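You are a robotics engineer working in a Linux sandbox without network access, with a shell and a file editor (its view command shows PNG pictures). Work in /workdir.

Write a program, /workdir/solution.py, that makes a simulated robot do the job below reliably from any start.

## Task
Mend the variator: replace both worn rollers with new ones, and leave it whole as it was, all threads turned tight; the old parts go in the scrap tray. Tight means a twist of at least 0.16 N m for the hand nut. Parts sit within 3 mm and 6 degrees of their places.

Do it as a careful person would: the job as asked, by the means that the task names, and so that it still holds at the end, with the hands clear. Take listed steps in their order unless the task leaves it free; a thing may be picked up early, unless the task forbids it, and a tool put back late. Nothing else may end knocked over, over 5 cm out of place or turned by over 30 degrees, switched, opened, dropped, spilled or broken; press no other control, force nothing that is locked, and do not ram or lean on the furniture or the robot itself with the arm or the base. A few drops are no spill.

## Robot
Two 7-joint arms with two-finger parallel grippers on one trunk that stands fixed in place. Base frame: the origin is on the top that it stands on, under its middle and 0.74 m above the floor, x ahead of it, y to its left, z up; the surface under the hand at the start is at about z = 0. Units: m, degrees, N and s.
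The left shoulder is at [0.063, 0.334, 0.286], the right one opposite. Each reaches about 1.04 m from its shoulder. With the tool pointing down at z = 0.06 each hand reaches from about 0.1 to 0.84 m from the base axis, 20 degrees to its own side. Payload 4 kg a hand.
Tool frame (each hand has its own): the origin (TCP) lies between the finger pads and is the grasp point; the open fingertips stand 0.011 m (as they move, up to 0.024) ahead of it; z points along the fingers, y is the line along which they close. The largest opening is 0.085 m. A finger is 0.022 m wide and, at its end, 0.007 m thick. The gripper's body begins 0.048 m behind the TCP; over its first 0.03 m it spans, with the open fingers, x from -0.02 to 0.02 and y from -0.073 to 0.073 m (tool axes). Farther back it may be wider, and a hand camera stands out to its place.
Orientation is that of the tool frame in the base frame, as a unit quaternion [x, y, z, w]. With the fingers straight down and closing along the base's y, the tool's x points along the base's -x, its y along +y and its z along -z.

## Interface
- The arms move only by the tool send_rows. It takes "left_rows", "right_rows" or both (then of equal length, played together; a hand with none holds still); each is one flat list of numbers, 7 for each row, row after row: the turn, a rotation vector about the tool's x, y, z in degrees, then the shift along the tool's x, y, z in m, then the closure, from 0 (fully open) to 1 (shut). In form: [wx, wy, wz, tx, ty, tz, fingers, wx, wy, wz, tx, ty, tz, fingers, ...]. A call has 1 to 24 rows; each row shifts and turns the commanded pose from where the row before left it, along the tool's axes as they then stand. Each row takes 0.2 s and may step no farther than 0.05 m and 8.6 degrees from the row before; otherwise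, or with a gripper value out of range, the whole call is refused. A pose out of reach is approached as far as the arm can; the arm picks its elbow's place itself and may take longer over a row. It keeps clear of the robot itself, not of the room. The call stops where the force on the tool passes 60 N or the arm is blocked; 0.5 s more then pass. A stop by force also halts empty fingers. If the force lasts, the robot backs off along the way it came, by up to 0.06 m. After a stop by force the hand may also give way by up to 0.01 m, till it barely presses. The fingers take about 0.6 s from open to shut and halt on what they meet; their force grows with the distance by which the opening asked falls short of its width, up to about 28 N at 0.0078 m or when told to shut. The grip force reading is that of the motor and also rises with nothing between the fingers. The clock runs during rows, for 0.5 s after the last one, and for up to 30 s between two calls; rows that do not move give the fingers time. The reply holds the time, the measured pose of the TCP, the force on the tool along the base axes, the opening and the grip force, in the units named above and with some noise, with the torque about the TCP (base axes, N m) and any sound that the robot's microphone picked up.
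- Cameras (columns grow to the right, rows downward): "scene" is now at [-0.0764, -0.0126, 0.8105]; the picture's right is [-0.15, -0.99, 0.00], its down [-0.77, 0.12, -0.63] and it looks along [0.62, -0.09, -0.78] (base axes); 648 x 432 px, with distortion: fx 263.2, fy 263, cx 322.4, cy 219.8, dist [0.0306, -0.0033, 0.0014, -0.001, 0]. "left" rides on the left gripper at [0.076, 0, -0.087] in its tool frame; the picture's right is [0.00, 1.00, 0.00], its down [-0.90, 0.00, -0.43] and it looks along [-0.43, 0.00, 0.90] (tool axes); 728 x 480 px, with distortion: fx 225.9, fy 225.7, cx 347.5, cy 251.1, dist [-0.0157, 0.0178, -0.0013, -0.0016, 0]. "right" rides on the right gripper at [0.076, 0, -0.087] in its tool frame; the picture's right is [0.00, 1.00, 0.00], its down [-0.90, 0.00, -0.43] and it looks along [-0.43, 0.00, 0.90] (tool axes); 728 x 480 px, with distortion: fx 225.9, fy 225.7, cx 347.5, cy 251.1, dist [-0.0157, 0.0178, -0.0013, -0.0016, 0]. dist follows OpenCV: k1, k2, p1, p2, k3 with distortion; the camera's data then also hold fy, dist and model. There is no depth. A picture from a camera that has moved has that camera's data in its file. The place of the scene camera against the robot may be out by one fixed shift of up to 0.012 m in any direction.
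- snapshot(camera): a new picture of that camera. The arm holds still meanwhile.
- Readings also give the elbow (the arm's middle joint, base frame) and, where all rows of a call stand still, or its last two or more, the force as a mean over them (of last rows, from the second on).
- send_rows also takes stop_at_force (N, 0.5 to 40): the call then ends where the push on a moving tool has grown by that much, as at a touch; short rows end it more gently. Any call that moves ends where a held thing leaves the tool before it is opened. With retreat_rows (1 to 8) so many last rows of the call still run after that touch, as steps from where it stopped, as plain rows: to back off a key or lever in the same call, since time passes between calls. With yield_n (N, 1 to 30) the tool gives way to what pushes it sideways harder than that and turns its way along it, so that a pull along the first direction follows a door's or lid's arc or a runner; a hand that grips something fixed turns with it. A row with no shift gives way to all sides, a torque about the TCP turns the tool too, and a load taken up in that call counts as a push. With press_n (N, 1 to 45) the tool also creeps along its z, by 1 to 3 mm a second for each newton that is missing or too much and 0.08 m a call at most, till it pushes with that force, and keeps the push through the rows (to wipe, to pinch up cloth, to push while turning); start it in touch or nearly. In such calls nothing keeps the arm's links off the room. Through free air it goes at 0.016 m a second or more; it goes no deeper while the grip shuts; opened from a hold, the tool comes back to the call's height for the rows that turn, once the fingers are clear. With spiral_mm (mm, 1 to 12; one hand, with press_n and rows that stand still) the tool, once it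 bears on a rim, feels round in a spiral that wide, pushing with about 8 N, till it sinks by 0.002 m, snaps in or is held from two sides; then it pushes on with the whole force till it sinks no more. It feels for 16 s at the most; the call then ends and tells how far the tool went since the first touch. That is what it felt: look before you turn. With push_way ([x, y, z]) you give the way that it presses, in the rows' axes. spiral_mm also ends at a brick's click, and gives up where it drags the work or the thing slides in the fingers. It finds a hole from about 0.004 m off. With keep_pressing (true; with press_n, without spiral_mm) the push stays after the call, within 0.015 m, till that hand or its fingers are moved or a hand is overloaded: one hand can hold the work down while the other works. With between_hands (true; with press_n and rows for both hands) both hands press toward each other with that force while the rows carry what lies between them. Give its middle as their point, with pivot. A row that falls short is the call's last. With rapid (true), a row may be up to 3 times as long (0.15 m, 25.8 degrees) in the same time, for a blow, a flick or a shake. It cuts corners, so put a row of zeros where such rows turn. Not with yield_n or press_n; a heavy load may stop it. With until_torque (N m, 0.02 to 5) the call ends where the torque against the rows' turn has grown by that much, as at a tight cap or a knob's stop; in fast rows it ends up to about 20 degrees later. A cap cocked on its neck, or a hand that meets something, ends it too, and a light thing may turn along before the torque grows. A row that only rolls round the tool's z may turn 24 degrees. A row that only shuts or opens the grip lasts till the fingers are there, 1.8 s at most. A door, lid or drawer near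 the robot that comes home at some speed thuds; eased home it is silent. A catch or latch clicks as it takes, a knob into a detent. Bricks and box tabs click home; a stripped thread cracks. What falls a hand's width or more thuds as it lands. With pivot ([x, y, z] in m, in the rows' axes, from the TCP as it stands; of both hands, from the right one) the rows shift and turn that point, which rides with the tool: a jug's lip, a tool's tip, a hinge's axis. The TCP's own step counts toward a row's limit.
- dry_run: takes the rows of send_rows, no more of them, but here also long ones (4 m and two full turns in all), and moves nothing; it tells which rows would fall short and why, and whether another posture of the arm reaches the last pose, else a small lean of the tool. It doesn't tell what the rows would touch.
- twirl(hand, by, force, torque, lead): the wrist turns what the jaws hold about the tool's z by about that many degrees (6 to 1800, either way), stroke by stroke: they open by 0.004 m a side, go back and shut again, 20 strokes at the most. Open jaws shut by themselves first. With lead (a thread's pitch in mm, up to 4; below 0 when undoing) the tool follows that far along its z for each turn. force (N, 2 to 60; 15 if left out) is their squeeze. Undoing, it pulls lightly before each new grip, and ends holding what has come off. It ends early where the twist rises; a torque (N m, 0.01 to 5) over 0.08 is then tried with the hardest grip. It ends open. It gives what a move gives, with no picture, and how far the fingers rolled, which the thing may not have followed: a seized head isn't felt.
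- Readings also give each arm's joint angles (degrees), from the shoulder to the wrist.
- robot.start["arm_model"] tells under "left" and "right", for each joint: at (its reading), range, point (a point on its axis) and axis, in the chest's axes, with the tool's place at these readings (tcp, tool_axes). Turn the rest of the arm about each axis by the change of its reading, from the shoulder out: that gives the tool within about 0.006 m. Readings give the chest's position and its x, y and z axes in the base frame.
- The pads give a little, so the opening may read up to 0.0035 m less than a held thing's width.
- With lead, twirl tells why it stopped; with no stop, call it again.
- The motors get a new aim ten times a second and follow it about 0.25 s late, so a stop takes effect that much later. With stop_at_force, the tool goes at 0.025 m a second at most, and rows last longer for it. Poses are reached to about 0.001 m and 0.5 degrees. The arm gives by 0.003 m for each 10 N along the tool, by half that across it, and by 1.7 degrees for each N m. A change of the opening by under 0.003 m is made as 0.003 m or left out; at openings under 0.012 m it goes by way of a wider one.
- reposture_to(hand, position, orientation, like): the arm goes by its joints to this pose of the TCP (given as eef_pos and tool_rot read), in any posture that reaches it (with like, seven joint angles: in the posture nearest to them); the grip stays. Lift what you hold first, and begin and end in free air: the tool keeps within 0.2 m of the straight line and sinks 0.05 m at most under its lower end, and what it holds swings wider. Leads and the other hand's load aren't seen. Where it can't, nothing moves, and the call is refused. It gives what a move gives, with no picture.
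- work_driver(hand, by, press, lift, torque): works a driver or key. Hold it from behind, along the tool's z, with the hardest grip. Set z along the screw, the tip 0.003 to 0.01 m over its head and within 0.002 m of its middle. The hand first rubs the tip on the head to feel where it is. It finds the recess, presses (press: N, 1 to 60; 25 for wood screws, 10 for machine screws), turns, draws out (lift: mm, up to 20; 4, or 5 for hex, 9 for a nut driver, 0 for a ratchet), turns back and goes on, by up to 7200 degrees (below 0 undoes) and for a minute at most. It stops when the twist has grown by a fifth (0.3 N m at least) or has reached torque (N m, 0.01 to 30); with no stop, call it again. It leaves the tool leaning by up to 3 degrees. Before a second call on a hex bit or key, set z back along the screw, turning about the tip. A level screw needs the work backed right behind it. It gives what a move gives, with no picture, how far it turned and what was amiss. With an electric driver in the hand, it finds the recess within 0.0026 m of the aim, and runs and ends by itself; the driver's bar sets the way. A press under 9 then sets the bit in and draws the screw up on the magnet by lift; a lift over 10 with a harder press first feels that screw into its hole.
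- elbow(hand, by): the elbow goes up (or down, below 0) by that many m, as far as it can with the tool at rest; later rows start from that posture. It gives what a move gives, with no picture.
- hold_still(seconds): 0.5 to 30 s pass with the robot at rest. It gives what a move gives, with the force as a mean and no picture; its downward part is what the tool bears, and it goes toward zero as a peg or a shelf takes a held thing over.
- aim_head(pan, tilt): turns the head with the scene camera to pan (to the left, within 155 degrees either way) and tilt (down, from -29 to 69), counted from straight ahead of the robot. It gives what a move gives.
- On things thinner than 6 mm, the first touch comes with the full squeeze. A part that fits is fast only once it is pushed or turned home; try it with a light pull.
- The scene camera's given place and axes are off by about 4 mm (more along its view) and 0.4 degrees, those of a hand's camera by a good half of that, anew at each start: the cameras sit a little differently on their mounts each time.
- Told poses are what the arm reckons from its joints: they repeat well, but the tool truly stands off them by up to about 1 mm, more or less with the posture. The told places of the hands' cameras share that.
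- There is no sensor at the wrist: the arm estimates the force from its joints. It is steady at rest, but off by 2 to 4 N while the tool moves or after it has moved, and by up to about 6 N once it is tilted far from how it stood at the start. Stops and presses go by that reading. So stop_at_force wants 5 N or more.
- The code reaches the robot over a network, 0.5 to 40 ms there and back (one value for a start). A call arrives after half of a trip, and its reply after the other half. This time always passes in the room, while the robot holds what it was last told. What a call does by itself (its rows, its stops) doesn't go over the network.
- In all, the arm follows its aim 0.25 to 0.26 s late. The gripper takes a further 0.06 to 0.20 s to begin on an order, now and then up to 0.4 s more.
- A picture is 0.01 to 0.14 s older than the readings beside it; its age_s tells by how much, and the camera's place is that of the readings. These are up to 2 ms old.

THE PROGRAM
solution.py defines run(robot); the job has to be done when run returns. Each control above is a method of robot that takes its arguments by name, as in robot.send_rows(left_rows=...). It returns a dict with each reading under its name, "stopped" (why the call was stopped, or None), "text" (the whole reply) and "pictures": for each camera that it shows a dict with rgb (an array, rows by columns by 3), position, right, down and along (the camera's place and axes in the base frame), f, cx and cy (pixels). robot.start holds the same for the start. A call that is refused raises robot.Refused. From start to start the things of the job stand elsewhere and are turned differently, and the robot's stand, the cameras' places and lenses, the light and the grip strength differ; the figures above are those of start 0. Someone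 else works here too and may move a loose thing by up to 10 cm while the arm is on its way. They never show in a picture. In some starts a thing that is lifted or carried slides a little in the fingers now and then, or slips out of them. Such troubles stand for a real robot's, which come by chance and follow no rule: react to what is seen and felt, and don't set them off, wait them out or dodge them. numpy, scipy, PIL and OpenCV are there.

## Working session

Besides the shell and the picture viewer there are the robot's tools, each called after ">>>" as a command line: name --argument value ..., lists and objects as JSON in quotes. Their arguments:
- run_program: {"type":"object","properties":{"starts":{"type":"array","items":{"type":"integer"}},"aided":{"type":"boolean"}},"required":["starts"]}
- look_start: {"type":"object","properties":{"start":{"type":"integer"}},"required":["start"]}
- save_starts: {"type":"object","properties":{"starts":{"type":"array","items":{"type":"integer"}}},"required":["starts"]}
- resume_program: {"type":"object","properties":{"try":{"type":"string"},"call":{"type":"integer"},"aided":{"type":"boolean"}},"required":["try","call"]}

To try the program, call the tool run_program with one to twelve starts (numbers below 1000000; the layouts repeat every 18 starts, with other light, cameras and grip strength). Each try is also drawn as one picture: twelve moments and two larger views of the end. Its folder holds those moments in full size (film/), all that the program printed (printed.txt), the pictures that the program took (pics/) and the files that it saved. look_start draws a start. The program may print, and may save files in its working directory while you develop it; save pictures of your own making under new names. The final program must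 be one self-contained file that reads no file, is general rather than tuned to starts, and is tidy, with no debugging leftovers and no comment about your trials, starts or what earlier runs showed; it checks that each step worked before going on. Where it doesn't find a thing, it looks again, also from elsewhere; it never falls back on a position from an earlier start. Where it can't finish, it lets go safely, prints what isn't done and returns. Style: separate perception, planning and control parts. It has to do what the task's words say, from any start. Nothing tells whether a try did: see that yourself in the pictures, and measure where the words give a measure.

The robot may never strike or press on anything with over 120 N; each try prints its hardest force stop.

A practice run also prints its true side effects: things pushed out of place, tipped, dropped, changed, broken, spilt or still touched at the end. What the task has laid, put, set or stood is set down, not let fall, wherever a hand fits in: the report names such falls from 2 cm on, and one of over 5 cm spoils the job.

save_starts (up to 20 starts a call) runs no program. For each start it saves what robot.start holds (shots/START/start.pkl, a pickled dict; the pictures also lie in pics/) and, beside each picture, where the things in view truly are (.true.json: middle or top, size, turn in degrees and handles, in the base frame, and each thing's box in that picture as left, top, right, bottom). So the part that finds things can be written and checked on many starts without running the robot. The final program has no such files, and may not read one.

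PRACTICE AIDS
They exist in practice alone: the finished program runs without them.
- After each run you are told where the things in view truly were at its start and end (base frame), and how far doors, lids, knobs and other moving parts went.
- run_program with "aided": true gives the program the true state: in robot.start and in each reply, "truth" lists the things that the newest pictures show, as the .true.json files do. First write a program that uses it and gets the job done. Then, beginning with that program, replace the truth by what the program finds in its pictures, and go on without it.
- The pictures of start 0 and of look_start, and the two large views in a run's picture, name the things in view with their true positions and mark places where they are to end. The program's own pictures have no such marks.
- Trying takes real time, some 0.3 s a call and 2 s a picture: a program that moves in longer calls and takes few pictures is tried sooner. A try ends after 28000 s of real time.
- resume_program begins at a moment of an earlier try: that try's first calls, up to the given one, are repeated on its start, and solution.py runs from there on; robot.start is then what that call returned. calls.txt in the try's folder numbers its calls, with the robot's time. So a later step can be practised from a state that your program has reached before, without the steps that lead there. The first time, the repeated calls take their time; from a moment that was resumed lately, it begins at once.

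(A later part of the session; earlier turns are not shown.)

```bash
cd /workdir; cat src/b_view.py
```

```text
# ======================================================================================
# Perception
# ======================================================================================

BOARD_COLOUR = np.array([1.28, 1.0, 0.63])


class View:
    """One picture with its camera model, a mask of the hand, and colour classes."""

    def __init__(self, picture, gap=None, tool=None, mount=np.zeros(6), gain=np.ones(3)):
        self.rgb = picture['rgb']
        self.smooth = cv2.GaussianBlur(self.rgb.astype(np.float32), (0, 0), 0.7)
        self.told = Pose(np.array(picture['position'], float),
                         np.array([picture['right'], picture['down'], picture['along']], float).T)
        self.focal = np.array([picture['f'], picture.get('fy', picture['f'])])
        self.centre = np.array([picture['cx'], picture['cy']])
        self.dist = np.array(picture.get('dist', np.zeros(5)), float)
        self.gap, self.tool = gap, tool
        self.adjust(mount, gain)

    def place(self, mount):
        """Correct the told place of the camera by a shift and a turn in its own axes."""
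        self.camera = self.told * Pose(mount[:3], Rot.from_rotvec(mount[3:]).as_matrix())

    def adjust(self, mount, gain):
        self.place(mount)
        self.gain, self.masks = gain, {}
        self.clear = np.ones(self.rgb.shape[:2], np.float32)
        if self.tool is not None:
            for block in hand_blocks(self.gap):
                hull = cv2.convexHull(self.project(self.tool(corners(*block)), True).astype(np.int32))
                cv2.fillConvexPoly(self.clear, hull, 0)
            self.clear = cv2.erode(self.clear, np.ones((5, 5)))

    def project(self, points, far_out=False):
        """Pixels of points. Points well outside the field of view go to (-999, -999)."""
        c = (np.asarray(points) - self.camera.p) @ self.camera.R
        depth = np.maximum(c[..., 2], 1e-3)
        x, y = c[..., 0] / depth, c[..., 1] / depth
        k1, k2, p1, p2, k3 = self.dist
        r2 = np.minimum(x * x + y * y, 4.5)
        k = 1 + r2 * (k1 + r2 * (k2 + r2 * k3))
        uv = np.stack([x * k + 2 * p1 * x * y + p2 * (r2 + 2 * x * x),
                       y * k + 2 * p2 * x * y + p1 * (r2 + 2 * y * y)], -1) * self.focal + self.centre
        return uv if far_out else np.where(((r2 < 4.5) & (c[..., 2] > 1e-3))[..., None], uv, -999.0)

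    def on_level(self, uv, z):
        """Where the rays of these pixels meet the level z."""
        plain = cv2.undistortPoints(((np.reshape(uv, (-1, 1, 2)) - self.centre) / self.focal), np.eye(3), self.dist)
        rays = np.c_[plain.reshape(-1, 2), np.ones(len(plain))] @ self.camera.R.T
        return self.camera.p + rays * ((z - self.camera.p[2]) / np.minimum(rays[:, 2], -1e-3))[:, None]

    def read(self, image, uv):
        """Values of an image at pixels of any array shape; zero outside the picture."""
        flat = np.reshape(uv, (-1, uv.shape[-2], 2)).astype(np.float32)
        return cv2.remap(image, flat, None, cv2.INTER_LINEAR).reshape(uv.shape[:-1] + image.shape[2:])

    def share(self, colour, points):
        """The share of the visible ones among these points that have a colour; 0 if few are visible."""
        uv = self.project(points)
        seen = self.read(self.clear, uv).sum(-1)
        return self.read(self.mask(colour), uv).sum(-1) / np.maximum(seen, 0.2 * uv.shape[-2])

    def mask(self, colour):
        if colour not in self.masks:
            red, green, blue = cv2.split(self.smooth * self.gain.astype(np.float32) + 2)
            r, b = red / green, blue / green
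            rule = {'red': lambda: (r > 1.9) & (red > 30),
                    'green': lambda: (r < 0.85) & (b < 0.95) & (green > 14),
                    'brown': lambda: (r > 1.5) & (r < 2.6) & (b < 0.8) & (red > 25),
                    'yellow': lambda: (r > 1.0) & (r < 1.7) & (b < 0.52) & (red > 40),
                    'tray': lambda: (r > 1.0) & (r < 1.6) & (b < 0.39) & (red > 50),
                    'board': lambda: (r > 1.12) & (r < 1.45) & (b > 0.52) & (b < 0.71) & (red > 40),
                    'steel': lambda: (r > 0.85) & (r < 1.3) & (b > 0.76) & (b < 1.3),
                    'black': lambda: (r > 0.8) & (r < 1.35) & (b > 0.8) & (b < 1.4) & (green < 130),
                    'blue': lambda: (r < 0.85) & (b > 1.15)}[colour]
            self.masks[colour] = rule().astype(np.float32) * self.clear
        return self.masks[colour]

    def blobs(self, colour, z, least):
        """Places on the level z of the patches of a colour that are larger than `least` square metres."""
        mask = cv2.morphologyEx(self.mask(colour).astype(np.uint8), cv2.MORPH_OPEN, np.ones((2, 2), np.uint8))
        _, _, stats, middles = cv2.connectedComponentsWithStats(mask)
        found = []
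        for pixels, uv in zip(stats[1:, cv2.CC_STAT_AREA], middles[1:]):
            if pixels >= 12:
                p = self.on_level(uv, z)[0]
                if pixels * ((p - self.camera.p) @ self.camera.axis / self.focal[0]) ** 2 > least:
                    found.append(p)
        return found


class Grid:
    """A square of cells on a level plane."""

    def __init__(self, middle, half, cell):
        self.cell, self.count = cell, 2 * int(half / cell) + 1
        self.origin = np.array(middle[:2]) - cell * (self.count // 2)

    def points(self, z):
        steps = np.arange(self.count) * self.cell
        x, y = np.meshgrid(self.origin[0] + steps, self.origin[1] + steps)
        return np.stack([x, y, np.full_like(x, z)], -1)

    def index(self, points):
        return np.rint((np.asarray(points)[..., :2] - self.origin) / self.cell).astype(np.int32)

    def peak(self, score):
        _, best, _, where = cv2.minMaxLoc(score)
        return self.origin + self.cell * np.array(where), best


def correlate(image, kernel):
    return cv2.filter2D(image.astype(np.float32), -1, kernel.astype(np.float32), borderType=cv2.BORDER_CONSTANT)


def spot_round(view, part, base, middle, half):
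    """Look in a square for an upright part at the height `base`: its rim, filled with its colour."""
    cell = max(part.radius / 30, half / 200, 0.001)
    grid = Grid(middle, half + part.radius, cell)
    uv = view.project(grid.points(base + part.rim))
    top, clear = view.read(view.smooth, uv), view.read(view.clear, uv)
    inner = cv2.erode(clear, np.ones((3, 3)))
    gx, gy = cv2.Sobel(top, -1, 1, 0), cv2.Sobel(top, -1, 0, 1)
    weight = inner / ((gx * gx + gy * gy).sum(2) + 45.0 ** 2)
    steps = np.arange(-int(part.radius / cell) - 2, int(part.radius / cell) + 3) * cell
    x, y = np.meshgrid(steps, steps)
    r, angle = np.hypot(x, y), np.arctan2(y, x)
    ring = np.exp(-((r - part.radius) / cell) ** 2)
    edge = (correlate((gx * gx - gy * gy).sum(2) * weight, ring * np.cos(2 * angle))
            + correlate(2 * (gx * gy).sum(2) * weight, ring * np.sin(2 * angle)))
    score = np.maximum(edge, 0) / np.maximum(correlate(inner, ring), 0.55 * ring.sum())
    if part.colour:
        face = (r > 0.62 * part.radius) & (r < 0.92 * part.radius)
        fill = correlate(view.read(view.mask(part.colour), uv), face)
        score *= fill / np.maximum(correlate(clear, face), 0.5 * face.sum())
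    xy, best = grid.peak(score)
    return upright(at(xy, base)), best


def silhouette(view, pose, shape):
    """Evenly spread points of a convex shape (in its own frame) on its outline, and their normals."""
    uv = view.project(pose(shape), True)
    hull = cv2.convexHull(uv.astype(np.float32), returnPoints=False)[:, 0]
    hull = np.r_[hull, hull[0]]
    run = np.r_[0, np.cumsum(np.linalg.norm(np.diff(uv[hull], axis=0), axis=1))]
    spots = np.linspace(0, run[-1], int(np.clip(run[-1] / 2.5, 24, 160)), endpoint=False)
    points = np.stack([np.interp(spots, run, shape[hull, k]) for k in range(3)], -1)
    along = np.diff(uv[hull], axis=0)[np.searchsorted(run, spots, 'right') - 1]
    normals = np.c_[along[:, 1], -along[:, 0]] / np.linalg.norm(along, axis=1)[:, None]
    return points, normals


def trace_outline(view, pose, shape, colour, window):
    """Match a shape's outline with edges no farther than `window` pixels from it.

    Gives the outline's points that have an edge, their normals, the edges' pixels, and the
    number of points that were free to be seen (at least two fifths of all).
    """
    points, normals = silhouette(view, pose, shape)
    uv = view.project(pose(points))
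    steps = np.arange(-window - 2, window + 2.01, 0.25)
    line = uv[:, None] + steps[None, :, None] * normals[:, None]
    values, clear = view.read(view.smooth, line), view.read(view.clear, line)
    contrast = np.linalg.norm(values[:, 12:-4] - values[:, 4:-12], axis=2)
    merit = contrast * np.exp(-0.5 * (steps[8:-8] / window) ** 2) * (np.minimum(clear[:, :-16], clear[:, 16:]) > 0.5)
    if colour:
        inside = view.read(view.mask(colour), line)
        merit = merit * (0.05 + inside[:, :-16] * (1.2 - inside[:, 16:]))
    crest = np.zeros(contrast.shape, bool)
    crest[:, 1:-1] = (contrast[:, 1:-1] >= contrast[:, :-2]) & (contrast[:, 1:-1] > contrast[:, 2:])
    merit = merit * crest
    rows, best = np.arange(len(uv)), np.clip(merit.argmax(1), 1, merit.shape[1] - 2)
    a, b, c = (contrast[rows, best + k] for k in (-1, 0, 1))
    offsets = steps[8:-8][best] + 0.125 * (a - c) / np.minimum(a - 2 * b + c, -1e-6)
    good = (merit[rows, best] > 4) & (b > 8)
    free = max((clear[:, len(steps) // 2] > 0.5).sum(), 0.4 * len(uv))
    return points[good], normals[good], (uv + offsets[:, None] * normals)[good], free


def misfit(view, pose, trace):
    points, normals, edges, _ = trace
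    return ((view.project(pose(points), True) - edges) * normals).sum(1)


def fit_pose(views, part, guess, slack, windows=(7, 4, 2), frame=np.eye(3)):
    """Fit a part to its edges in the views.

    `slack` tells how far the pose may be from the guess: three shifts and three turns, along
    the axes of `frame`. Gives the pose and the share of the outline that lies on an edge.
    """
    scale = np.r_[slack[:3], np.radians(slack[3:])]

    def posed(x):
        step = x * scale
        return Pose(guess.p + frame @ step[:3], Rot.from_rotvec(frame @ step[3:]).as_matrix() @ guess.R)

    def residuals(x):
        pose = posed(x)
        return np.concatenate([misfit(view, pose, trace) for view, trace in traces])

    x = np.zeros(6)
    for window in windows:
        shapes = part.shapes if window <= 4 else part.shapes[:1]
        traces = [(view, trace_outline(view, posed(x), *shape, window)) for view in views for shape in shapes]
        r = residuals(x)
        if len(r) < 8:
            return guess, 0.0
        slopes = np.stack([(residuals(x + 1e-3 * e) - r) * 1e3 for e in np.eye(6)], -1)
        step = np.zeros(6)
        for softness in np.geomspace(window, 0.2 * window, 6):
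            weights = 1 / (1 + ((r + slopes @ step) / softness) ** 2) ** 2
            step = -np.linalg.solve(slopes.T @ (weights[:, None] * slopes) + np.eye(6), slopes.T @ (weights * r) + x)
        x = x + step
    return posed(x), float((np.abs(residuals(x)) < 1.0).sum() / sum(trace[3] for _, trace in traces))
```

```bash
cd /workdir; cat src/c_find.py
```

```text
def find_round(view, part, base, middle, half):
    """The pose of an upright part at the height `base` within a square, or None."""
    guess, score = spot_round(view, part, base, middle, half)
    if score < 0.25:
        return None
    windows = (7, 4, 2) if part.colour else (3, 2, 2)
    pose, quality = fit_pose([view], part, guess, [0.003, 0.003, 0.0003, 0.2, 0.2, 0.01], windows)
    return pose if quality > 0.5 else None


def find_spindle(view, near):
    """The spindle's place, from its tip and shoulder, given that of a part that sits round it."""
    guess = upright(at(near, SPINDLE.seat))
    pose, quality = fit_pose([view], SPINDLE, guess, [0.001, 0.001, 0.0001, 0.01, 0.01, 0.01], (3, 2, 2))
    return (pose if quality > 0.4 else guess).p[:2]


def find_variator(views, middle, half):
    """The place of the whole variator, by its cover with the nut on top, or None."""
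    best, place = 0.2, None
    for view in views:
        cover, score = spot_round(view, COVER, COVER.seat, middle, half)
        nut = view.share('red', upright(at(cover.p, NUT.seat))(revolve((0.004, 0.012), (0.013, 0.018))))
        if score > best and nut > 0.2:
            best, place = score, cover.p[:2]
    return place


def calibrate_camera(views, near):
    """Find how the hand camera sits on its mount, from views of the variator from several sides.

    Gives the correction of the mount and the variator's place, or None if the views disagree.
    """
    traces = []
    for view in views:
        guess, _ = spot_round(view, COVER, COVER.seat, near, 0.04)
        pose, quality = fit_pose([view], COVER, guess, [0.004, 0.004, 0.005, 1, 1, 0.01], (9, 5, 3, 2))
        if quality > 0.5:
            traces.append((view, COVER, trace_outline(view, pose, COVER.outline, COVER.colour, 2)))
    if len(traces) < 3:
        return None
    views = [view for view, _, _ in traces]
    scale = np.r_[[0.003] * 3, np.radians([0.25] * 3), 0.05, 0.05]

    def seated(part, x):
        return upright(at(near + x[6:] * scale[6:], part.seat))

    def residuals(x):
        for view in views:
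            view.place(x[:6] * scale[:6])
        return np.concatenate([misfit(view, seated(part, x), trace) for view, part, trace in traces] + [x])

    x = np.zeros(8)
    for window in (3, 2, 2):
        x = least_squares(residuals, x, loss='soft_l1', f_scale=0.4, max_nfev=12).x
        residuals(x)
        traces = [(view, part, trace_outline(view, seated(part, x), part.outline, part.colour, window))
                  for view in views for part in (COVER, NUT)]
    for view, part, trace in traces:
        if part is COVER and (np.abs(misfit(view, seated(part, x), trace)) < 1.0).sum() < 0.5 * trace[3]:
            return None
    return x[:6] * scale[:6], seated(COVER, x).p[:2]


def colour_gain(view, centre):
    """Gains that give the board round the variator its usual colour."""
    uv = view.project(upright(at(centre, BOARD_Z))(revolve((0.12, 0), (0.14, 0), (0.16, 0), count=90)))
    colours = view.read(view.smooth, uv)[view.read(view.clear, uv) > 0.5] + 2
    colours = colours / colours[:, 1:2]
    woody = colours[(colours[:, 0] > 1.1) & (colours[:, 0] < 1.5) & (colours[:, 2] > 0.5) & (colours[:, 2] < 0.74)]
    return BOARD_COLOUR / np.median(woody, axis=0) if len(woody) > 20 else np.ones(3)


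@dataclass
class Board:
    """The work board: a rectangle, the cells with small rails on it, and the side where the leaflet stands."""
    pose: Pose
    half: np.ndarray
    rails: np.ndarray
    leaflet: np.ndarray

    def beyond(self, points):
        """How far points lie outside the rectangle; below 0 inside."""
        return (np.abs(self.pose.inverse()(points)[..., :2]) - self.half).max(-1)

    def level(self, point):
        return BOARD_Z if self.beyond(at(point, 0)) < 0 else 0.0


def find_board(views, centre):
    """The board that the variator stands on, or None. The first view has to be one from above."""
    grid = Grid(centre, 0.5, 0.002)
    cells = grid.points(BOARD_Z)
    variator = upright(at(centre, 0))(revolve((0.08, 0.03), (0.08, 0.13), (0.02, 0.165)))
    wood = np.zeros(cells.shape[:2], np.float32)
    for view in views[::-1]:
        uv = view.project(cells)
        free = cv2.fillConvexPoly(view.clear.copy(), cv2.convexHull(view.project(variator, True).astype(np.int32)), 0)
        wood = np.maximum(wood, view.read(view.mask('board') * free, uv))
    wood = cv2.morphologyEx((wood > 0.5).astype(np.uint8), cv2.MORPH_CLOSE, np.ones((3, 3), np.uint8))
    wood = cv2.morphologyEx(wood, cv2.MORPH_OPEN, np.ones((7, 7), np.uint8))
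    outlines, _ = cv2.findContours(wood, cv2.RETR_EXTERNAL, cv2.CHAIN_APPROX_SIMPLE)
    if not outlines:
        return None
    middle, size, angle = cv2.minAreaRect(max(outlines, key=cv2.contourArea))
    board = Board(upright(at(grid.origin + grid.cell * np.array(middle), 0), angle),
                  grid.cell * np.array(size) / 2, np.zeros((0, 3)), np.zeros(3))
    if board.half.min() < 0.1 or board.beyond(at(centre, 0)) > 0:
        return None
    grey = np.log(view.read(view.smooth, uv).sum(2) + 10)
    lines = cv2.morphologyEx(grey, cv2.MORPH_BLACKHAT, np.ones((5, 5), np.uint8))
    plain = cv2.erode(view.read(view.mask('board') * free, uv), np.ones((3, 3)))
    outside = board.beyond(cells)
    board.rails = cells[(lines > 0.13) & (cv2.dilate(plain, np.ones((5, 5))) > 0.5) & (outside < -0.01)]
    paper = (view.read(view.mask('steel'), uv) > 0.5) & (grey > np.median(grey[wood > 0]) - 0.15)
    paper = board.pose.inverse()(cells[paper & (outside > 0) & (outside < 0.065)])[:, :2]
    sides = [(k, sign) for k in (0, 1) for sign in (1, -1)]
    counts = [(sign * paper[:, k] > board.half[k]).sum() for k, sign in sides]
    if max(counts) > 100:
        k, sign = sides[int(np.argmax(counts))]
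        board.leaflet[k] = sign
    return board


def find_tray(view, board, middle, half):
    """The pose of the scrap tray's underside within a square, or None."""
    grid = Grid(middle, half + 0.08, 0.003)
    uv = view.project(grid.points(BOARD_Z + TRAY_RIM))
    yellow, clear = view.read(view.mask('tray'), uv), view.read(view.clear, uv)
    spots = Grid((0, 0), 0.09, grid.cell).points(0)
    found = []
    for spin in range(-90, 90, 6):
        beyond = (np.abs((spots @ turn('z', spin))[..., :2]) - TRAY_HALF).max(-1)
        kernel = ((beyond < 0) * 1.0 - ((beyond > 0) & (beyond < 0.012)) * 0.7) / (beyond < 0).sum()
        xy, score = grid.peak(correlate(2 * yellow - clear, kernel))
        found.append((score, spin, xy))
    score, spin, xy = max(found, key=lambda f: f[0])
    if score < 0.7:
        return None
    guess = upright(at(xy, board.level(xy)), spin)
    return fit_pose([view], TRAY, guess, [0.004, 0.004, 0.001, 0.3, 0.3, 6])[0]


def fit_roller(views, part, place, level):
    """The pose of a roller that lies or stands on `level` near a place, and how well it fits."""
    camera = views[-1].camera.p
    guesses = [lying(at(place, level + part.radius), bearing(camera - place) + a) for a in range(0, 180, 30)]
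    guesses.append(upright(at(place, level + part.width / 2)))
    best, merit = None, 0.0
    for guess in guesses:
        pose, quality = fit_pose(views, part, guess, [0.004, 0.004, 0.0005, 1.5, 1.5, 15], (6, 4, 3, 2))
        if part is NEW_ROLLER:
            quality *= np.mean([brass_agrees(view, pose) for view in views])
        if quality > merit:
            best, merit = pose, quality
    return best, merit


def brass_agrees(view, pose):
    """How well the picture shows a new roller's brass core where the pose puts it, and nowhere else."""
    toward = view.camera.p - pose.p
    toward /= np.linalg.norm(toward)
    facing = toward @ pose.axis
    side = revolve((0.0114, -0.005), (0.0114, 0.0), (0.0114, 0.005), count=24)
    side = side[(side * [1, 1, 0]) @ pose.R.T @ toward > 0.0114 * 0.6 * math.sqrt(1 - facing ** 2)]
    green = view.share('green', pose(side)) if abs(facing) < 0.9 else 1.0
    core = revolve((0.002, math.copysign(0.009, facing)), (0.005, math.copysign(0.009, facing)), count=12)
    brass = 1 - view.share('green', pose(core)) if abs(facing) > 0.35 else 1.0
    return 0.3 + 0.7 * green * brass


def find_rollers(view, part, board):
    """Poses of the rollers of a kind that lie or stand on the board or beside it."""
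    found = []
    for place in view.blobs(part.colour, BOARD_Z + 0.012, 8e-5):
        outside = board.beyond(place)
        by_leaflet = board.pose.inverse()(place) @ board.leaflet - board.half @ np.abs(board.leaflet[:2])
        if outside < 0.12 and not (board.leaflet.any() and by_leaflet > 0.02):
            place = view.on_level(view.project(place), board.level(place) + 0.012)[0]
            pose, merit = fit_roller([view], part, place, board.level(place))
            if merit > 0.5:
                found.append(pose)
    return found


def pulley_spin(view, centre):
    """The bearing of one of the open pulley's channels, by the tops of their walls."""
    spins = np.arange(-30, 30, 0.25)
    along, across = np.meshgrid(np.linspace(0.034, 0.062, 12), [-0.002, 0, 0.002])
    walls = np.array([np.stack([along, across + side * WALL_SIDE, np.full_like(along, WALL_Z)], -1) @ turn('z', 60 * k).T
                      for k in range(CHANNELS) for side in (1, -1)])
    uv = view.project(np.array([upright(at(centre, 0), spin)(walls) for spin in spins]))
    grey = (view.read(view.smooth, uv).sum(-1) * view.read(view.clear, uv).min(-2, keepdims=True)).mean(-1)
    ridge = np.sqrt(np.abs(grey[..., 1] - grey[..., 0])) + np.sqrt(np.abs(grey[..., 1] - grey[..., 2]))
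    score = ridge.mean(1)
    return float(spins[np.argmax(sum(np.roll(score, k) for k in range(-3, 4)))])


def channel_pose(centre, angle):
    """The pose of a roller in the channel of this bearing."""
    return lying(at(centre, ROLLER_Z) + ROLLER_CIRCLE * heading(angle), angle + 90)


def channel_content(view, centre, angle):
    """The kind of roller in a channel, or None."""
    patch = [(x, y, 0.007) for x in np.linspace(-0.005, 0.005, 5) for y in np.linspace(-0.005, 0.005, 5)]
    points = upright(channel_pose(centre, angle).p, angle)(patch)
    shares = [view.share(part.colour, points) for part in ROLLERS]
    return ROLLERS[int(np.argmax(shares))] if max(shares) > 0.4 else None


def plate_spin(view, pose):
    """The bearing of one of the ramp plate's three pairs of white shoes, or None."""
    spins = np.arange(-60, 60, 0.25)
    along, across = np.meshgrid(SHOE_CIRCLE + np.linspace(-0.003, 0.003, 4), [-0.0095, -0.005, 0.005, 0.0095])
    pair = np.stack([along, across, np.full_like(along, SHOE_Z)], -1)
    level = Pose(pose.p, pose.R @ turn('z', -pose.spin))
    uv = view.project(level(np.array([[pair @ turn('z', spin + 120 * k).T for k in range(3)] for spin in spins])))
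    grey = np.log(view.read(view.smooth, uv)[..., 1].mean(-1) + 10)
    seen = view.read(view.clear, uv).min((-1, -2))
    score = ((np.minimum(grey[..., 1], grey[..., 2]) - (grey[..., 0] + grey[..., 3]) / 2) * seen).clip(0).sum(1)
    best = int(np.argmax(score))
    if score[best] < 0.35:
        return None
    near = np.arange(best - 10, best + 11)
    weights = (score[near % len(spins)] - 0.5 * score[best]).clip(0)
    return float(spins[0] + 0.25 * (near @ weights) / weights.sum())


def fit_held(view, part, guess):
    """The pose of a part between the fingers, where it may have slid or tipped, or None."""
    tipping = 0.01 if part in ROLLERS else 5.0 if part.radius > 0.03 else 2.0
    slack = [0.003, 0.001, 0.003, 0.4, tipping, 0.01]
    best, merit = None, 0.45
    for slide in ([0, 0, 0], [0, 0, 0.004], [0.004, 0, 0], [-0.004, 0, 0], [0, 0, 0.008]):
        start = Pose(guess.p + view.tool.R @ slide, guess.R)
        pose, quality = fit_pose([view], part, start, slack, (8, 4, 3, 2), view.tool.R)
        if quality > merit:
            best, merit = pose, quality + 0.05
        if merit > 0.85:
            break
    return best


def scrap_in_tray(view, tray):
    """Rough poses of the worn rollers in the tray."""
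    z = tray.p[2] + TRAY_FLOOR + WORN_ROLLER.radius
    places = [p for p in view.blobs('brown', z, 1.5e-4) if (np.abs(tray.inverse()(p)[:2]) < TRAY_HALF - 0.006).all()]
    return [lying(place, tray.spin) for place in places]
```

```bash
cd /workdir; cat src/d_plan.py src/e_arm.py
```

```text
# ======================================================================================
# Planning
# ======================================================================================

HOVER = 0.045               # a grip is looked at from this much above
ROLLER_OPENING = 0.032
ROLLER_DEPTH = 0.002        # how far the fingertips go past a roller's middle
TIP_OVER = 75.0             # turn of the hand that lays a standing roller down


class Bench:
    """What is known of where things are."""

    def __init__(self, board, centre):
        self.board, self.centre = board, centre
        self.stack = [PULLEY, PLATE, COVER, WASHER, NUT]    # what sits on the spindle, bottom first
        self.loose = []                                     # (part, pose) of what lies about
        self.tray = None
        self.grid = Grid(board.pose.p, board.half.max() + 0.2, 0.002)
        cells = self.grid.points(0)
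        self.bare = np.where(board.beyond(cells) < 0, BOARD_Z, 0.0).astype(np.float32)
        if board.leaflet.any():
            out = board.pose.inverse()(cells) @ board.leaflet - board.half @ np.abs(board.leaflet[:2])
            self.bare[out > -0.022] = 0.022
            self.bare = np.maximum(self.bare, np.clip(3 * out, 0, 0.28).astype(np.float32))

    def where(self, part):
        return next((pose for other, pose in self.loose if other is part), None)

    def forget(self, part, near=None):
        self.loose = [(other, pose) for other, pose in self.loose
                      if other is not part or (part in ROLLERS and near is not None and apart(pose.p, near) > 0.017)]

    def note(self, part, pose):
        self.forget(part, pose.p)
        self.loose.append((part, pose))

    def in_tray(self, point):
        return self.tray is not None and (np.abs(self.tray.inverse()(point)[:2]) < TRAY_HALF).all()

    def relief(self, without=None, margin=0.003):
        """A height map of everything but the loose thing with this pose, widened by a margin."""
        relief = Relief(self.grid, self.bare.copy(), margin)
        stand = upright(at(self.centre, 0), self.board.pose.spin)
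        relief.add_box(stand, [STAND_HALF] * 2, STAND_TOP)
        relief.add_disc(self.centre, COVER.radius, COVER.seat + COVER.rim + 0.002 if COVER in self.stack else 0.113)
        top = self.stack[-1]
        relief.add_disc(self.centre, top.width / 2, top.seat + top.height)
        relief.add_disc(self.centre, 0.009, SPINDLE_TOP)
        if self.tray is not None:
            relief.add_box(self.tray, TRAY_HALF, self.tray.p[2] + TRAY_FLOOR)
            relief.add_box(self.tray, TRAY_HALF, self.tray.p[2] + TRAY_RIM, wall=0.003)
        for part, pose in self.loose:
            if pose is not without:
                relief.add_part(part, pose)
        return relief


class Relief:
    """A height map."""

    def __init__(self, grid, heights, margin):
        self.grid, self.heights, self.margin = grid, heights, margin

    def add(self, z, draw):
        layer = np.zeros_like(self.heights)
        draw(layer, float(z))
        np.maximum(self.heights, layer, out=self.heights)

    def add_disc(self, middle, radius, z):
        cells = round((radius + self.margin) / self.grid.cell)
        self.add(z, lambda layer, v: cv2.circle(layer, self.grid.index(middle).tolist(), cells, v, -1))

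    def add_box(self, pose, half, z, wall=None):
        def outline(grow):
            x, y = np.array(half) + grow
            return self.grid.index(pose([(x, y, 0), (-x, y, 0), (-x, -y, 0), (x, -y, 0)]))

        outlines = [outline(self.margin)] + ([outline(-wall - self.margin)] if wall else [])
        self.add(z, lambda layer, v: cv2.fillPoly(layer, outlines, v))

    def add_part(self, part, pose):
        top = pose(part.outline)[:, 2].max()
        if part in ROLLERS:
            self.add_disc(pose.p, 0.0135, top)
        else:
            self.add_disc(pose.p, part.radius, top + (0.012 if part is PLATE else 0.002))
            self.add_disc(pose.p, part.width / 2, pose.p[2] + part.height)

    def under(self, points):
        index = self.grid.index(points).clip(0, self.grid.count - 1)
        return self.heights[index[..., 1], index[..., 0]]

    def clearance(self, points):
        return float((points[:, 2] - self.under(points)).min())


def hand_points(gap):
    """Points all over the hand and the wrist, in the tool frame."""
    points = []
    for block, spacing in [(b, 0.006) for b in hand_blocks(gap)] + [(b, 0.013) for b in ARM_BLOCKS]:
        near, far = np.array(block)
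        for share in np.linspace(0, 1, 2 + int(abs(near[4] - far[4]) / spacing)):
            x0, x1, y0, y1, z = near + share * (far - near)
            x, y = np.meshgrid(np.linspace(x0, x1, 2 + int(abs(x1 - x0) / spacing)),
                               np.linspace(y0, y1, 2 + int(abs(y1 - y0) / spacing)))
            keep = np.ones(x.shape, bool)
            keep[1:-1, 1:-1] = share == 0
            points.append(np.c_[x[keep], y[keep], np.full(keep.sum(), z)])
    return np.vstack(points)


def body_points(part):
    """Points on the underside and rim of a part, in its own frame."""
    if part in ROLLERS:
        return part.outline
    return np.vstack([part.outline] + [revolve((r, 0), count=60) for r in np.arange(part.radius, 0, -0.008)])


class Reach:
    """Which tool poses the arm takes with its elbow up and its joints well within their range."""

    def __init__(self, model, chest):
        joints = np.array(model['point']) + chest
        self.shoulder = at(joints[0], joints[1][2])
        self.upper = np.linalg.norm(joints[3] - joints[1])
        self.fore = np.linalg.norm(joints[5] - joints[3])
        self.hand = np.linalg.norm(np.array(model['tcp']) + chest - joints[5])

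    def middle_yaw(self, point):
        """The yaw at which the last joint is in the middle of its range."""
        return bearing(point - self.shoulder) - 180

    def tool(self, p, yaw, lean=0.0):
        middle = self.middle_yaw(p)
        return Tool(p, middle + wrap(yaw - middle), lean)

    def allows(self, tool, roll_limit=150):
        axes = tool.pose.R
        wrist = tool.p - self.hand * axes[:, 2] - self.shoulder
        span = np.linalg.norm(wrist)
        if not 0.265 < span < self.upper + self.fore - 0.018:
            return False
        slope = math.asin(wrist[2] / span) - math.acos((self.fore ** 2 + span ** 2 - self.upper ** 2) / (2 * self.fore * span))
        forearm = math.cos(slope) * heading(bearing(wrist)) + math.sin(slope) * UP
        if not 20 < math.degrees(math.acos(np.clip(forearm @ axes[:, 2], -1, 1))) < 108:
            return False
        hinge = np.cross(forearm, axes[:, 2])
        hinge /= np.linalg.norm(hinge)
        roll = math.degrees(math.acos(np.clip(-hinge @ axes[:, 1], -1, 1)))
        return hinge @ heading(bearing(wrist) + 90) > 0.35 and roll < roll_limit

    def gate(self, tool):
        """An upright pose close by that is easy to reach."""
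        wrist = tool.p - self.hand * tool.pose.axis - self.shoulder
        span = np.clip(math.hypot(*wrist[:2]), 0.33, 0.60)
        return Tool(at(self.shoulder + span * heading(bearing(tool.p - self.shoulder)), tool.p[2]), tool.yaw)


def plan_route(reach, relief, body, start, goal):
    """Way points from start to goal: up, across clear of everything, and down."""
    for stops in ([start, goal], [start, reach.gate(start), reach.gate(goal), goal]):
        samples = [a.toward(b, share) for a, b in zip(stops, stops[1:])
                   for share in np.linspace(0, 1, 3 + int(apart(a.p, b.p) / 0.012 + abs(a.yaw - b.yaw) / 12))]
        cruise = max(tool.p[2] + 0.012 - relief.clearance(tool.pose(body)) for tool in samples)
        if all(reach.allows(tool.at_height(max(tool.p[2], cruise)), 175) for tool in samples[1:-1]):
            break
    return [tool.at_height(max(tool.p[2], cruise)) for tool in stops] + [goal]


@dataclass
class Grip:
    tool: Tool
    opening: float
    width: float
    by_faces: bool = False


def usable(reach, relief, body, tool, least):
    return (reach.allows(tool) and reach.allows(tool.raised(HOVER))
            and relief.clearance(tool.pose(body)) >= least)


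def plan_round_grip(bench, reach, part, pose, yaw):
    """A grip from above on a round part that lies flat, with about this yaw if it can be; or None."""
    opening = part.width + 0.014
    relief, body = bench.relief(without=pose), hand_points(opening)
    lowest = pose.p[2] + tip_reach(part.width) + 0.001
    for change in sorted(range(-180, 180, 15), key=abs):
        tool = reach.tool(at(pose.p, max(pose.p[2] + part.grip, lowest)), yaw + change)
        if usable(reach, relief, body, tool, -0.002):
            return Grip(tool, opening, part.width)
    return None


def plan_roller_grip(bench, reach, part, pose, yaw, face_only=False):
    """The best grip on a loose roller, or None.

    One that lies is taken by its faces if there is room, else by its sides. One that stands is
    taken by its sides with the hand leaning, so that it can be laid down, or else upright.
    """
    relief = bench.relief(without=pose)
    leans = (0, 14, -14, 28, -28)
    if pose.tilt > 45:
        ways = [(True, bearing(pose.axis) + side, lean, abs(lean)) for side in (90, -90) for lean in leans]
        if not face_only:
            ways += [(False, bearing(pose.axis) + side, lean, 100 + abs(lean)) for side in (0, 180) for lean in leans]
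    else:
        ways = [(False, yaw + change, lean, cost) for change in range(-180, 180, 20) for lean, cost in ((-25, 0), (0, 100))]
    bodies = {True: hand_points(ROLLER_OPENING), False: hand_points(ROLLER_OPENING + 0.005)}
    grips = []
    for by_faces, way, lean, cost in ways:
        width = part.width if by_faces else 2 * part.radius
        depth = ROLLER_DEPTH if by_faces else 0.005 if pose.tilt > 45 else 0.003
        tool = reach.tool(pose.p - (tip_reach(width) - depth) * tool_axes(way, lean)[:, 2], way, lean)
        grips.append((cost + abs(tool.yaw - yaw) / 20, Grip(tool, ROLLER_OPENING + 0.005 * (not by_faces), width, by_faces)))
    for _, grip in sorted(grips, key=lambda g: g[0]):
        if usable(reach, relief, bodies[grip.by_faces], grip.tool, 0.0005):
            return grip
    return None


def free_places(bench, relief, radius, cost):
    """Places on the board, cheapest first, with nothing but bare board within a radius."""
    taken = np.abs(relief.heights - BOARD_Z) > 1e-4
    rails = bench.grid.index(bench.board.rails)
    taken[rails[:, 1], rails[:, 0]] = True
    room = cv2.distanceTransform((~taken).astype(np.uint8), cv2.DIST_L2, 5) * bench.grid.cell
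    places = bench.grid.points(BOARD_Z)[::5, ::5][room[::5, ::5] > radius]
    return places[np.argsort(cost(places))] if len(places) else places


def plan_parking(bench, reach, part, yaw):
    """Where to set a part down, so that larger ones still to come find room too; or None."""
    def cost(places):
        from_variator = np.linalg.norm(places[:, :2] - bench.centre, axis=1)
        return from_variator + 0.35 * np.linalg.norm(places[:, :2] - reach.shoulder[:2], axis=1)

    for room in (0.03, 0.015, 0.004):
        relief = bench.relief()
        for other, pose in bench.loose:
            if other in ROLLERS:
                relief.add_disc(pose.p, 0.015 + room, pose.p[2] + other.radius)
        for other in (COVER, PLATE, NUT, WASHER):
            if other is not part and other not in bench.stack:
                continue
            body = hand_points(other.width + 0.014)
            places = free_places(bench, relief, other.radius + (0.004 if other.radius > 0.03 else room), cost)
            tools = (reach.tool(at(place, BOARD_Z + other.grip), yaw + change)
                     for change in (0, -45, 45, -90, 90) for place in places[:900:2])
            tool = next((tool for tool in tools if usable(reach, relief, body, tool.raised(0.003), 0)), None)
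            if other is part and tool is not None:
                return tool
            if tool is None:
                break
            relief.add_disc(tool.p, other.radius + room / 3, BOARD_Z + other.height)
    return None


def resting_tool(reach, part, in_hand, place, yaw, lean):
    """The tool pose at which a held part just rests on a place."""
    tool = reach.tool(place, yaw, lean)
    held = tool.pose * in_hand
    lowest = held(body_points(part))[:, 2].min()
    return Tool(place + place - at(held.p, lowest), tool.yaw, lean)


def plan_relay(bench, reach, part, in_hand, now, lean):
    """Where to set a roller down, with the hand at this lean, so that it can be taken by its faces; or None."""
    relief, body = bench.relief(), hand_points(ROLLER_OPENING + 0.005)
    for room in (0.04, 0.025):
        places = free_places(bench, relief, room, lambda p: np.linalg.norm(p[:, :2] - now.p[:2], axis=1))
        for place in places[:400:5]:
            for change in sorted(range(-180, 180, 30), key=abs):
                tool = resting_tool(reach, part, in_hand, place, now.yaw + change, lean)
                if not usable(reach, relief, body, tool.raised(0.003), 0):
                    continue
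                held = tool.pose * in_hand
                after = reach.tool(at(place, BOARD_Z + part.radius + tip_reach(part.width)), bearing(held.axis) + 90)
                if held.tilt < 45 or any(usable(reach, relief, body, reach.tool(after.p, after.yaw + a), 0.003) for a in (0, 180)):
                    return tool
    return None


def plan_scrapping(bench, reach, part, in_hand):
    """Where to set a roller down in the tray, or None."""
    relief, body = bench.relief(margin=0.005), hand_points(ROLLER_OPENING)
    floor = bench.tray.p[2] + TRAY_FLOOR
    spots = [bench.tray((x, y, 0)) for x in (-0.024, -0.012, 0, 0.012, 0.024) for y in (-0.018, 0, 0.018)]
    first = not any(bench.in_tray(pose.p) for _, pose in bench.loose)
    spots.sort(key=lambda spot: apart(spot, bench.tray.p) if not first else -apart(spot, reach.shoulder))
    outward = reach.middle_yaw(bench.tray.p)
    yaws = sorted((bench.tray.spin + a for a in range(0, 360, 15)), key=lambda a: abs(wrap(a - outward)) + 2 * abs(wrap(a - bench.tray.spin, 90)))
    for above in (0.001, 0.008, 0.016):
        for lean in (0, 15, 25, 35, 45):
            for yaw, spot in itertools.product(yaws[:5], spots):
                tool = resting_tool(reach, part, in_hand, at(spot, floor), yaw, lean)
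                load = np.vstack([body, in_hand(part.outline)])
                if usable(reach, relief, load, tool.raised(above), 0):
                    return tool.raised(above - 0.001)
    return None


def plan_view(reach, point, height, yaw):
    """A tool pose that puts the camera straight over a point, or as near to that as the arm reaches."""
    for change in sorted(range(-180, 180, 20), key=abs):
        tool = reach.tool(at(point, height - CAMERA_ABOVE) + CAMERA_AHEAD * heading(yaw + change), yaw + change)
        if reach.allows(tool):
            return tool
    return reach.gate(reach.tool(at(point, height - CAMERA_ABOVE), reach.middle_yaw(at(point, 0))))


# ======================================================================================
# Control
# ======================================================================================

ROWS_PER_CALL = 24
TOUCH = 6.0                 # N that end a careful move


class Mishap(Failure):
    """A move went amiss in a way that is worth another try."""


def closure(gap):
    return float(np.clip(1 - gap / FULL_GAP, 0, 1))


class Arm:
    """One arm: turns poses into rows, and keeps track of its commanded pose and of what it holds."""

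    def __init__(self, robot, side):
        self.robot, self.side = robot, side
        self.reach = Reach(robot.start['arm_model'][side], np.array(robot.start['chest position']))
        self.part = self.in_hand = self.width = None
        self.read(robot.start)
        self.restart()
        self.closure = closure(self.gap)

    def read(self, reply):
        self.pose = Pose(np.array(reply[self.side + '_eef_pos'], float), Rot.from_quat(reply[self.side + '_tool_rot']).as_matrix())
        self.gap = reply[self.side + '_finger_gap']
        self.twist = reply[self.side + '_torque'][2]
        self.roll_joint = reply[self.side + '_joint angles'][6]
        return reply

    def measured(self):
        """The measured pose as a Tool."""
        yaw = bearing(self.pose.R[:, 1]) - 90
        lean = math.degrees(math.atan2(-self.pose.axis @ heading(yaw), -self.pose.axis[2]))
        about = self.reach.middle_yaw(self.pose.p) + self.roll_joint
        return Tool(self.pose.p, about + wrap(yaw - about), lean)

    def restart(self):
        """After a stop, the robot's commanded pose is the measured one."""
        self.command, self.aim = self.pose, self.measured()

    @property
    def held(self):
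        """The pose of the part in the fingers."""
        return self.pose * self.in_hand

    def send(self, rows, **options):
        """Play rows; tell whether they all ran."""
        for first in range(0, len(rows), ROWS_PER_CALL):
            batch = np.array(rows[first:first + ROWS_PER_CALL], float)
            reply = self.read(self.robot.send_rows(**{self.side + '_rows': batch.ravel().tolist()}, **options))
            for row in batch:
                self.command = self.command * Pose(row[3:6], Rot.from_rotvec(row[:3], degrees=True).as_matrix())
            stopped = reply['stopped'] or 'out of reach' in reply['text']
            if stopped:
                self.restart()
            if self.part is not None and self.gap < self.width - 0.004:
                part, self.part = self.part, None
                raise Mishap(f'the {part.name} slipped out of the fingers')
            if stopped:
                return False
        return True

    def row(self, before, after):
        step = before.inverse() * after
        return [*Rot.from_matrix(step.R).as_rotvec(degrees=True), *step.p, self.closure]

    def follow(self, stops, step=0.04, **options):
        """Go through tool poses on straight lines; tell whether the last was reached."""
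        rows, before, start = [], self.command, self.aim
        for stop in stops:
            count = max(np.linalg.norm(stop.p - before.p) / step, (abs(stop.yaw - start.yaw) + abs(stop.lean - start.lean)) / 7.5)
            if count < 0.05 and stop is not stops[-1]:
                continue
            count = max(1, math.ceil(count))
            offset = start.pose.inverse() * before
            slant = Rot.from_matrix(offset.R).as_rotvec()
            for k in range(1, count + 1):
                left = 1 - k / count
                after = start.toward(stop, k / count).pose * Pose(left * offset.p, Rot.from_rotvec(left * slant).as_matrix())
                rows.append(self.row(before, after))
                before = after
            start = stop
        arrived = self.send(rows, **options)
        if arrived:
            self.aim = stops[-1]
        return arrived

    def move(self, stops, step=0.04):
        """Go through free air; then take half of what the hand stands off its aim into account."""
        if not self.follow(stops, step):
            raise Mishap('the arm was stopped on its way')
        error = self.command.inverse() * self.pose
        self.command = self.command * Pose(error.p / 2, Rot.from_rotvec(Rot.from_matrix(error.R).as_rotvec() / 2).as_matrix())

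    def feel(self, goal, force=TOUCH, step=0.005):
        """Go slowly toward a pose until something is touched; tell whether it was."""
        return not self.follow([goal], step, stop_at_force=force)

    def set_fingers(self, gap):
        self.closure = closure(gap)
        self.send([[0] * 6 + [self.closure]])

    def take(self, part, pose, width):
        """Shut the fingers on a part; tell whether they found it."""
        self.set_fingers(0)
        if abs(self.gap - width) > 0.0028:
            return False
        self.hold(part, pose, width)
        return True

    def hold(self, part, pose, width):
        in_hand = self.pose.inverse() * pose
        self.part, self.width, self.in_hand = part, width, Pose(in_hand.p * [1, 0, 1], in_hand.R)

    def release(self, gap):
        self.part = None
        self.set_fingers(gap)

    def roll(self, degrees, gap, lead=0.0, per_row=14.0, **options):
        """Set the fingers, then turn about the upright tool's axis, rising by `lead` for each turn to the left."""
        rows = [[0] * 6 + [closure(gap)]] if closure(gap) != self.closure else []
        self.closure = closure(gap)
        count = math.ceil(abs(degrees) / per_row)
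        rise = lead * degrees / 360
        rows += [[0, 0, -degrees / count, 0, 0, -rise / count, self.closure]] * count
        goal = Tool(self.aim.p + rise * UP, self.aim.yaw + degrees, self.aim.lean)
        arrived = self.send(rows, **options)
        if arrived:
            self.aim = goal
        return arrived

    def reposture(self, tool):
        """Go to a pose by the joints, ending with the elbow up."""
        middle = self.reach.middle_yaw(tool.p)
        like = [middle + 180, 26, 0, 89, 0, 65, tool.yaw - middle]
        reply = self.read(self.robot.reposture_to(hand=self.side, position=tool.p.tolist(), like=like,
                                                  orientation=Rot.from_matrix(tool.pose.R).as_quat().tolist()))
        self.restart()
        if not reply['stopped'] and np.linalg.norm(self.pose.p - tool.p) < 0.003:
            self.command, self.aim = tool.pose, tool
```

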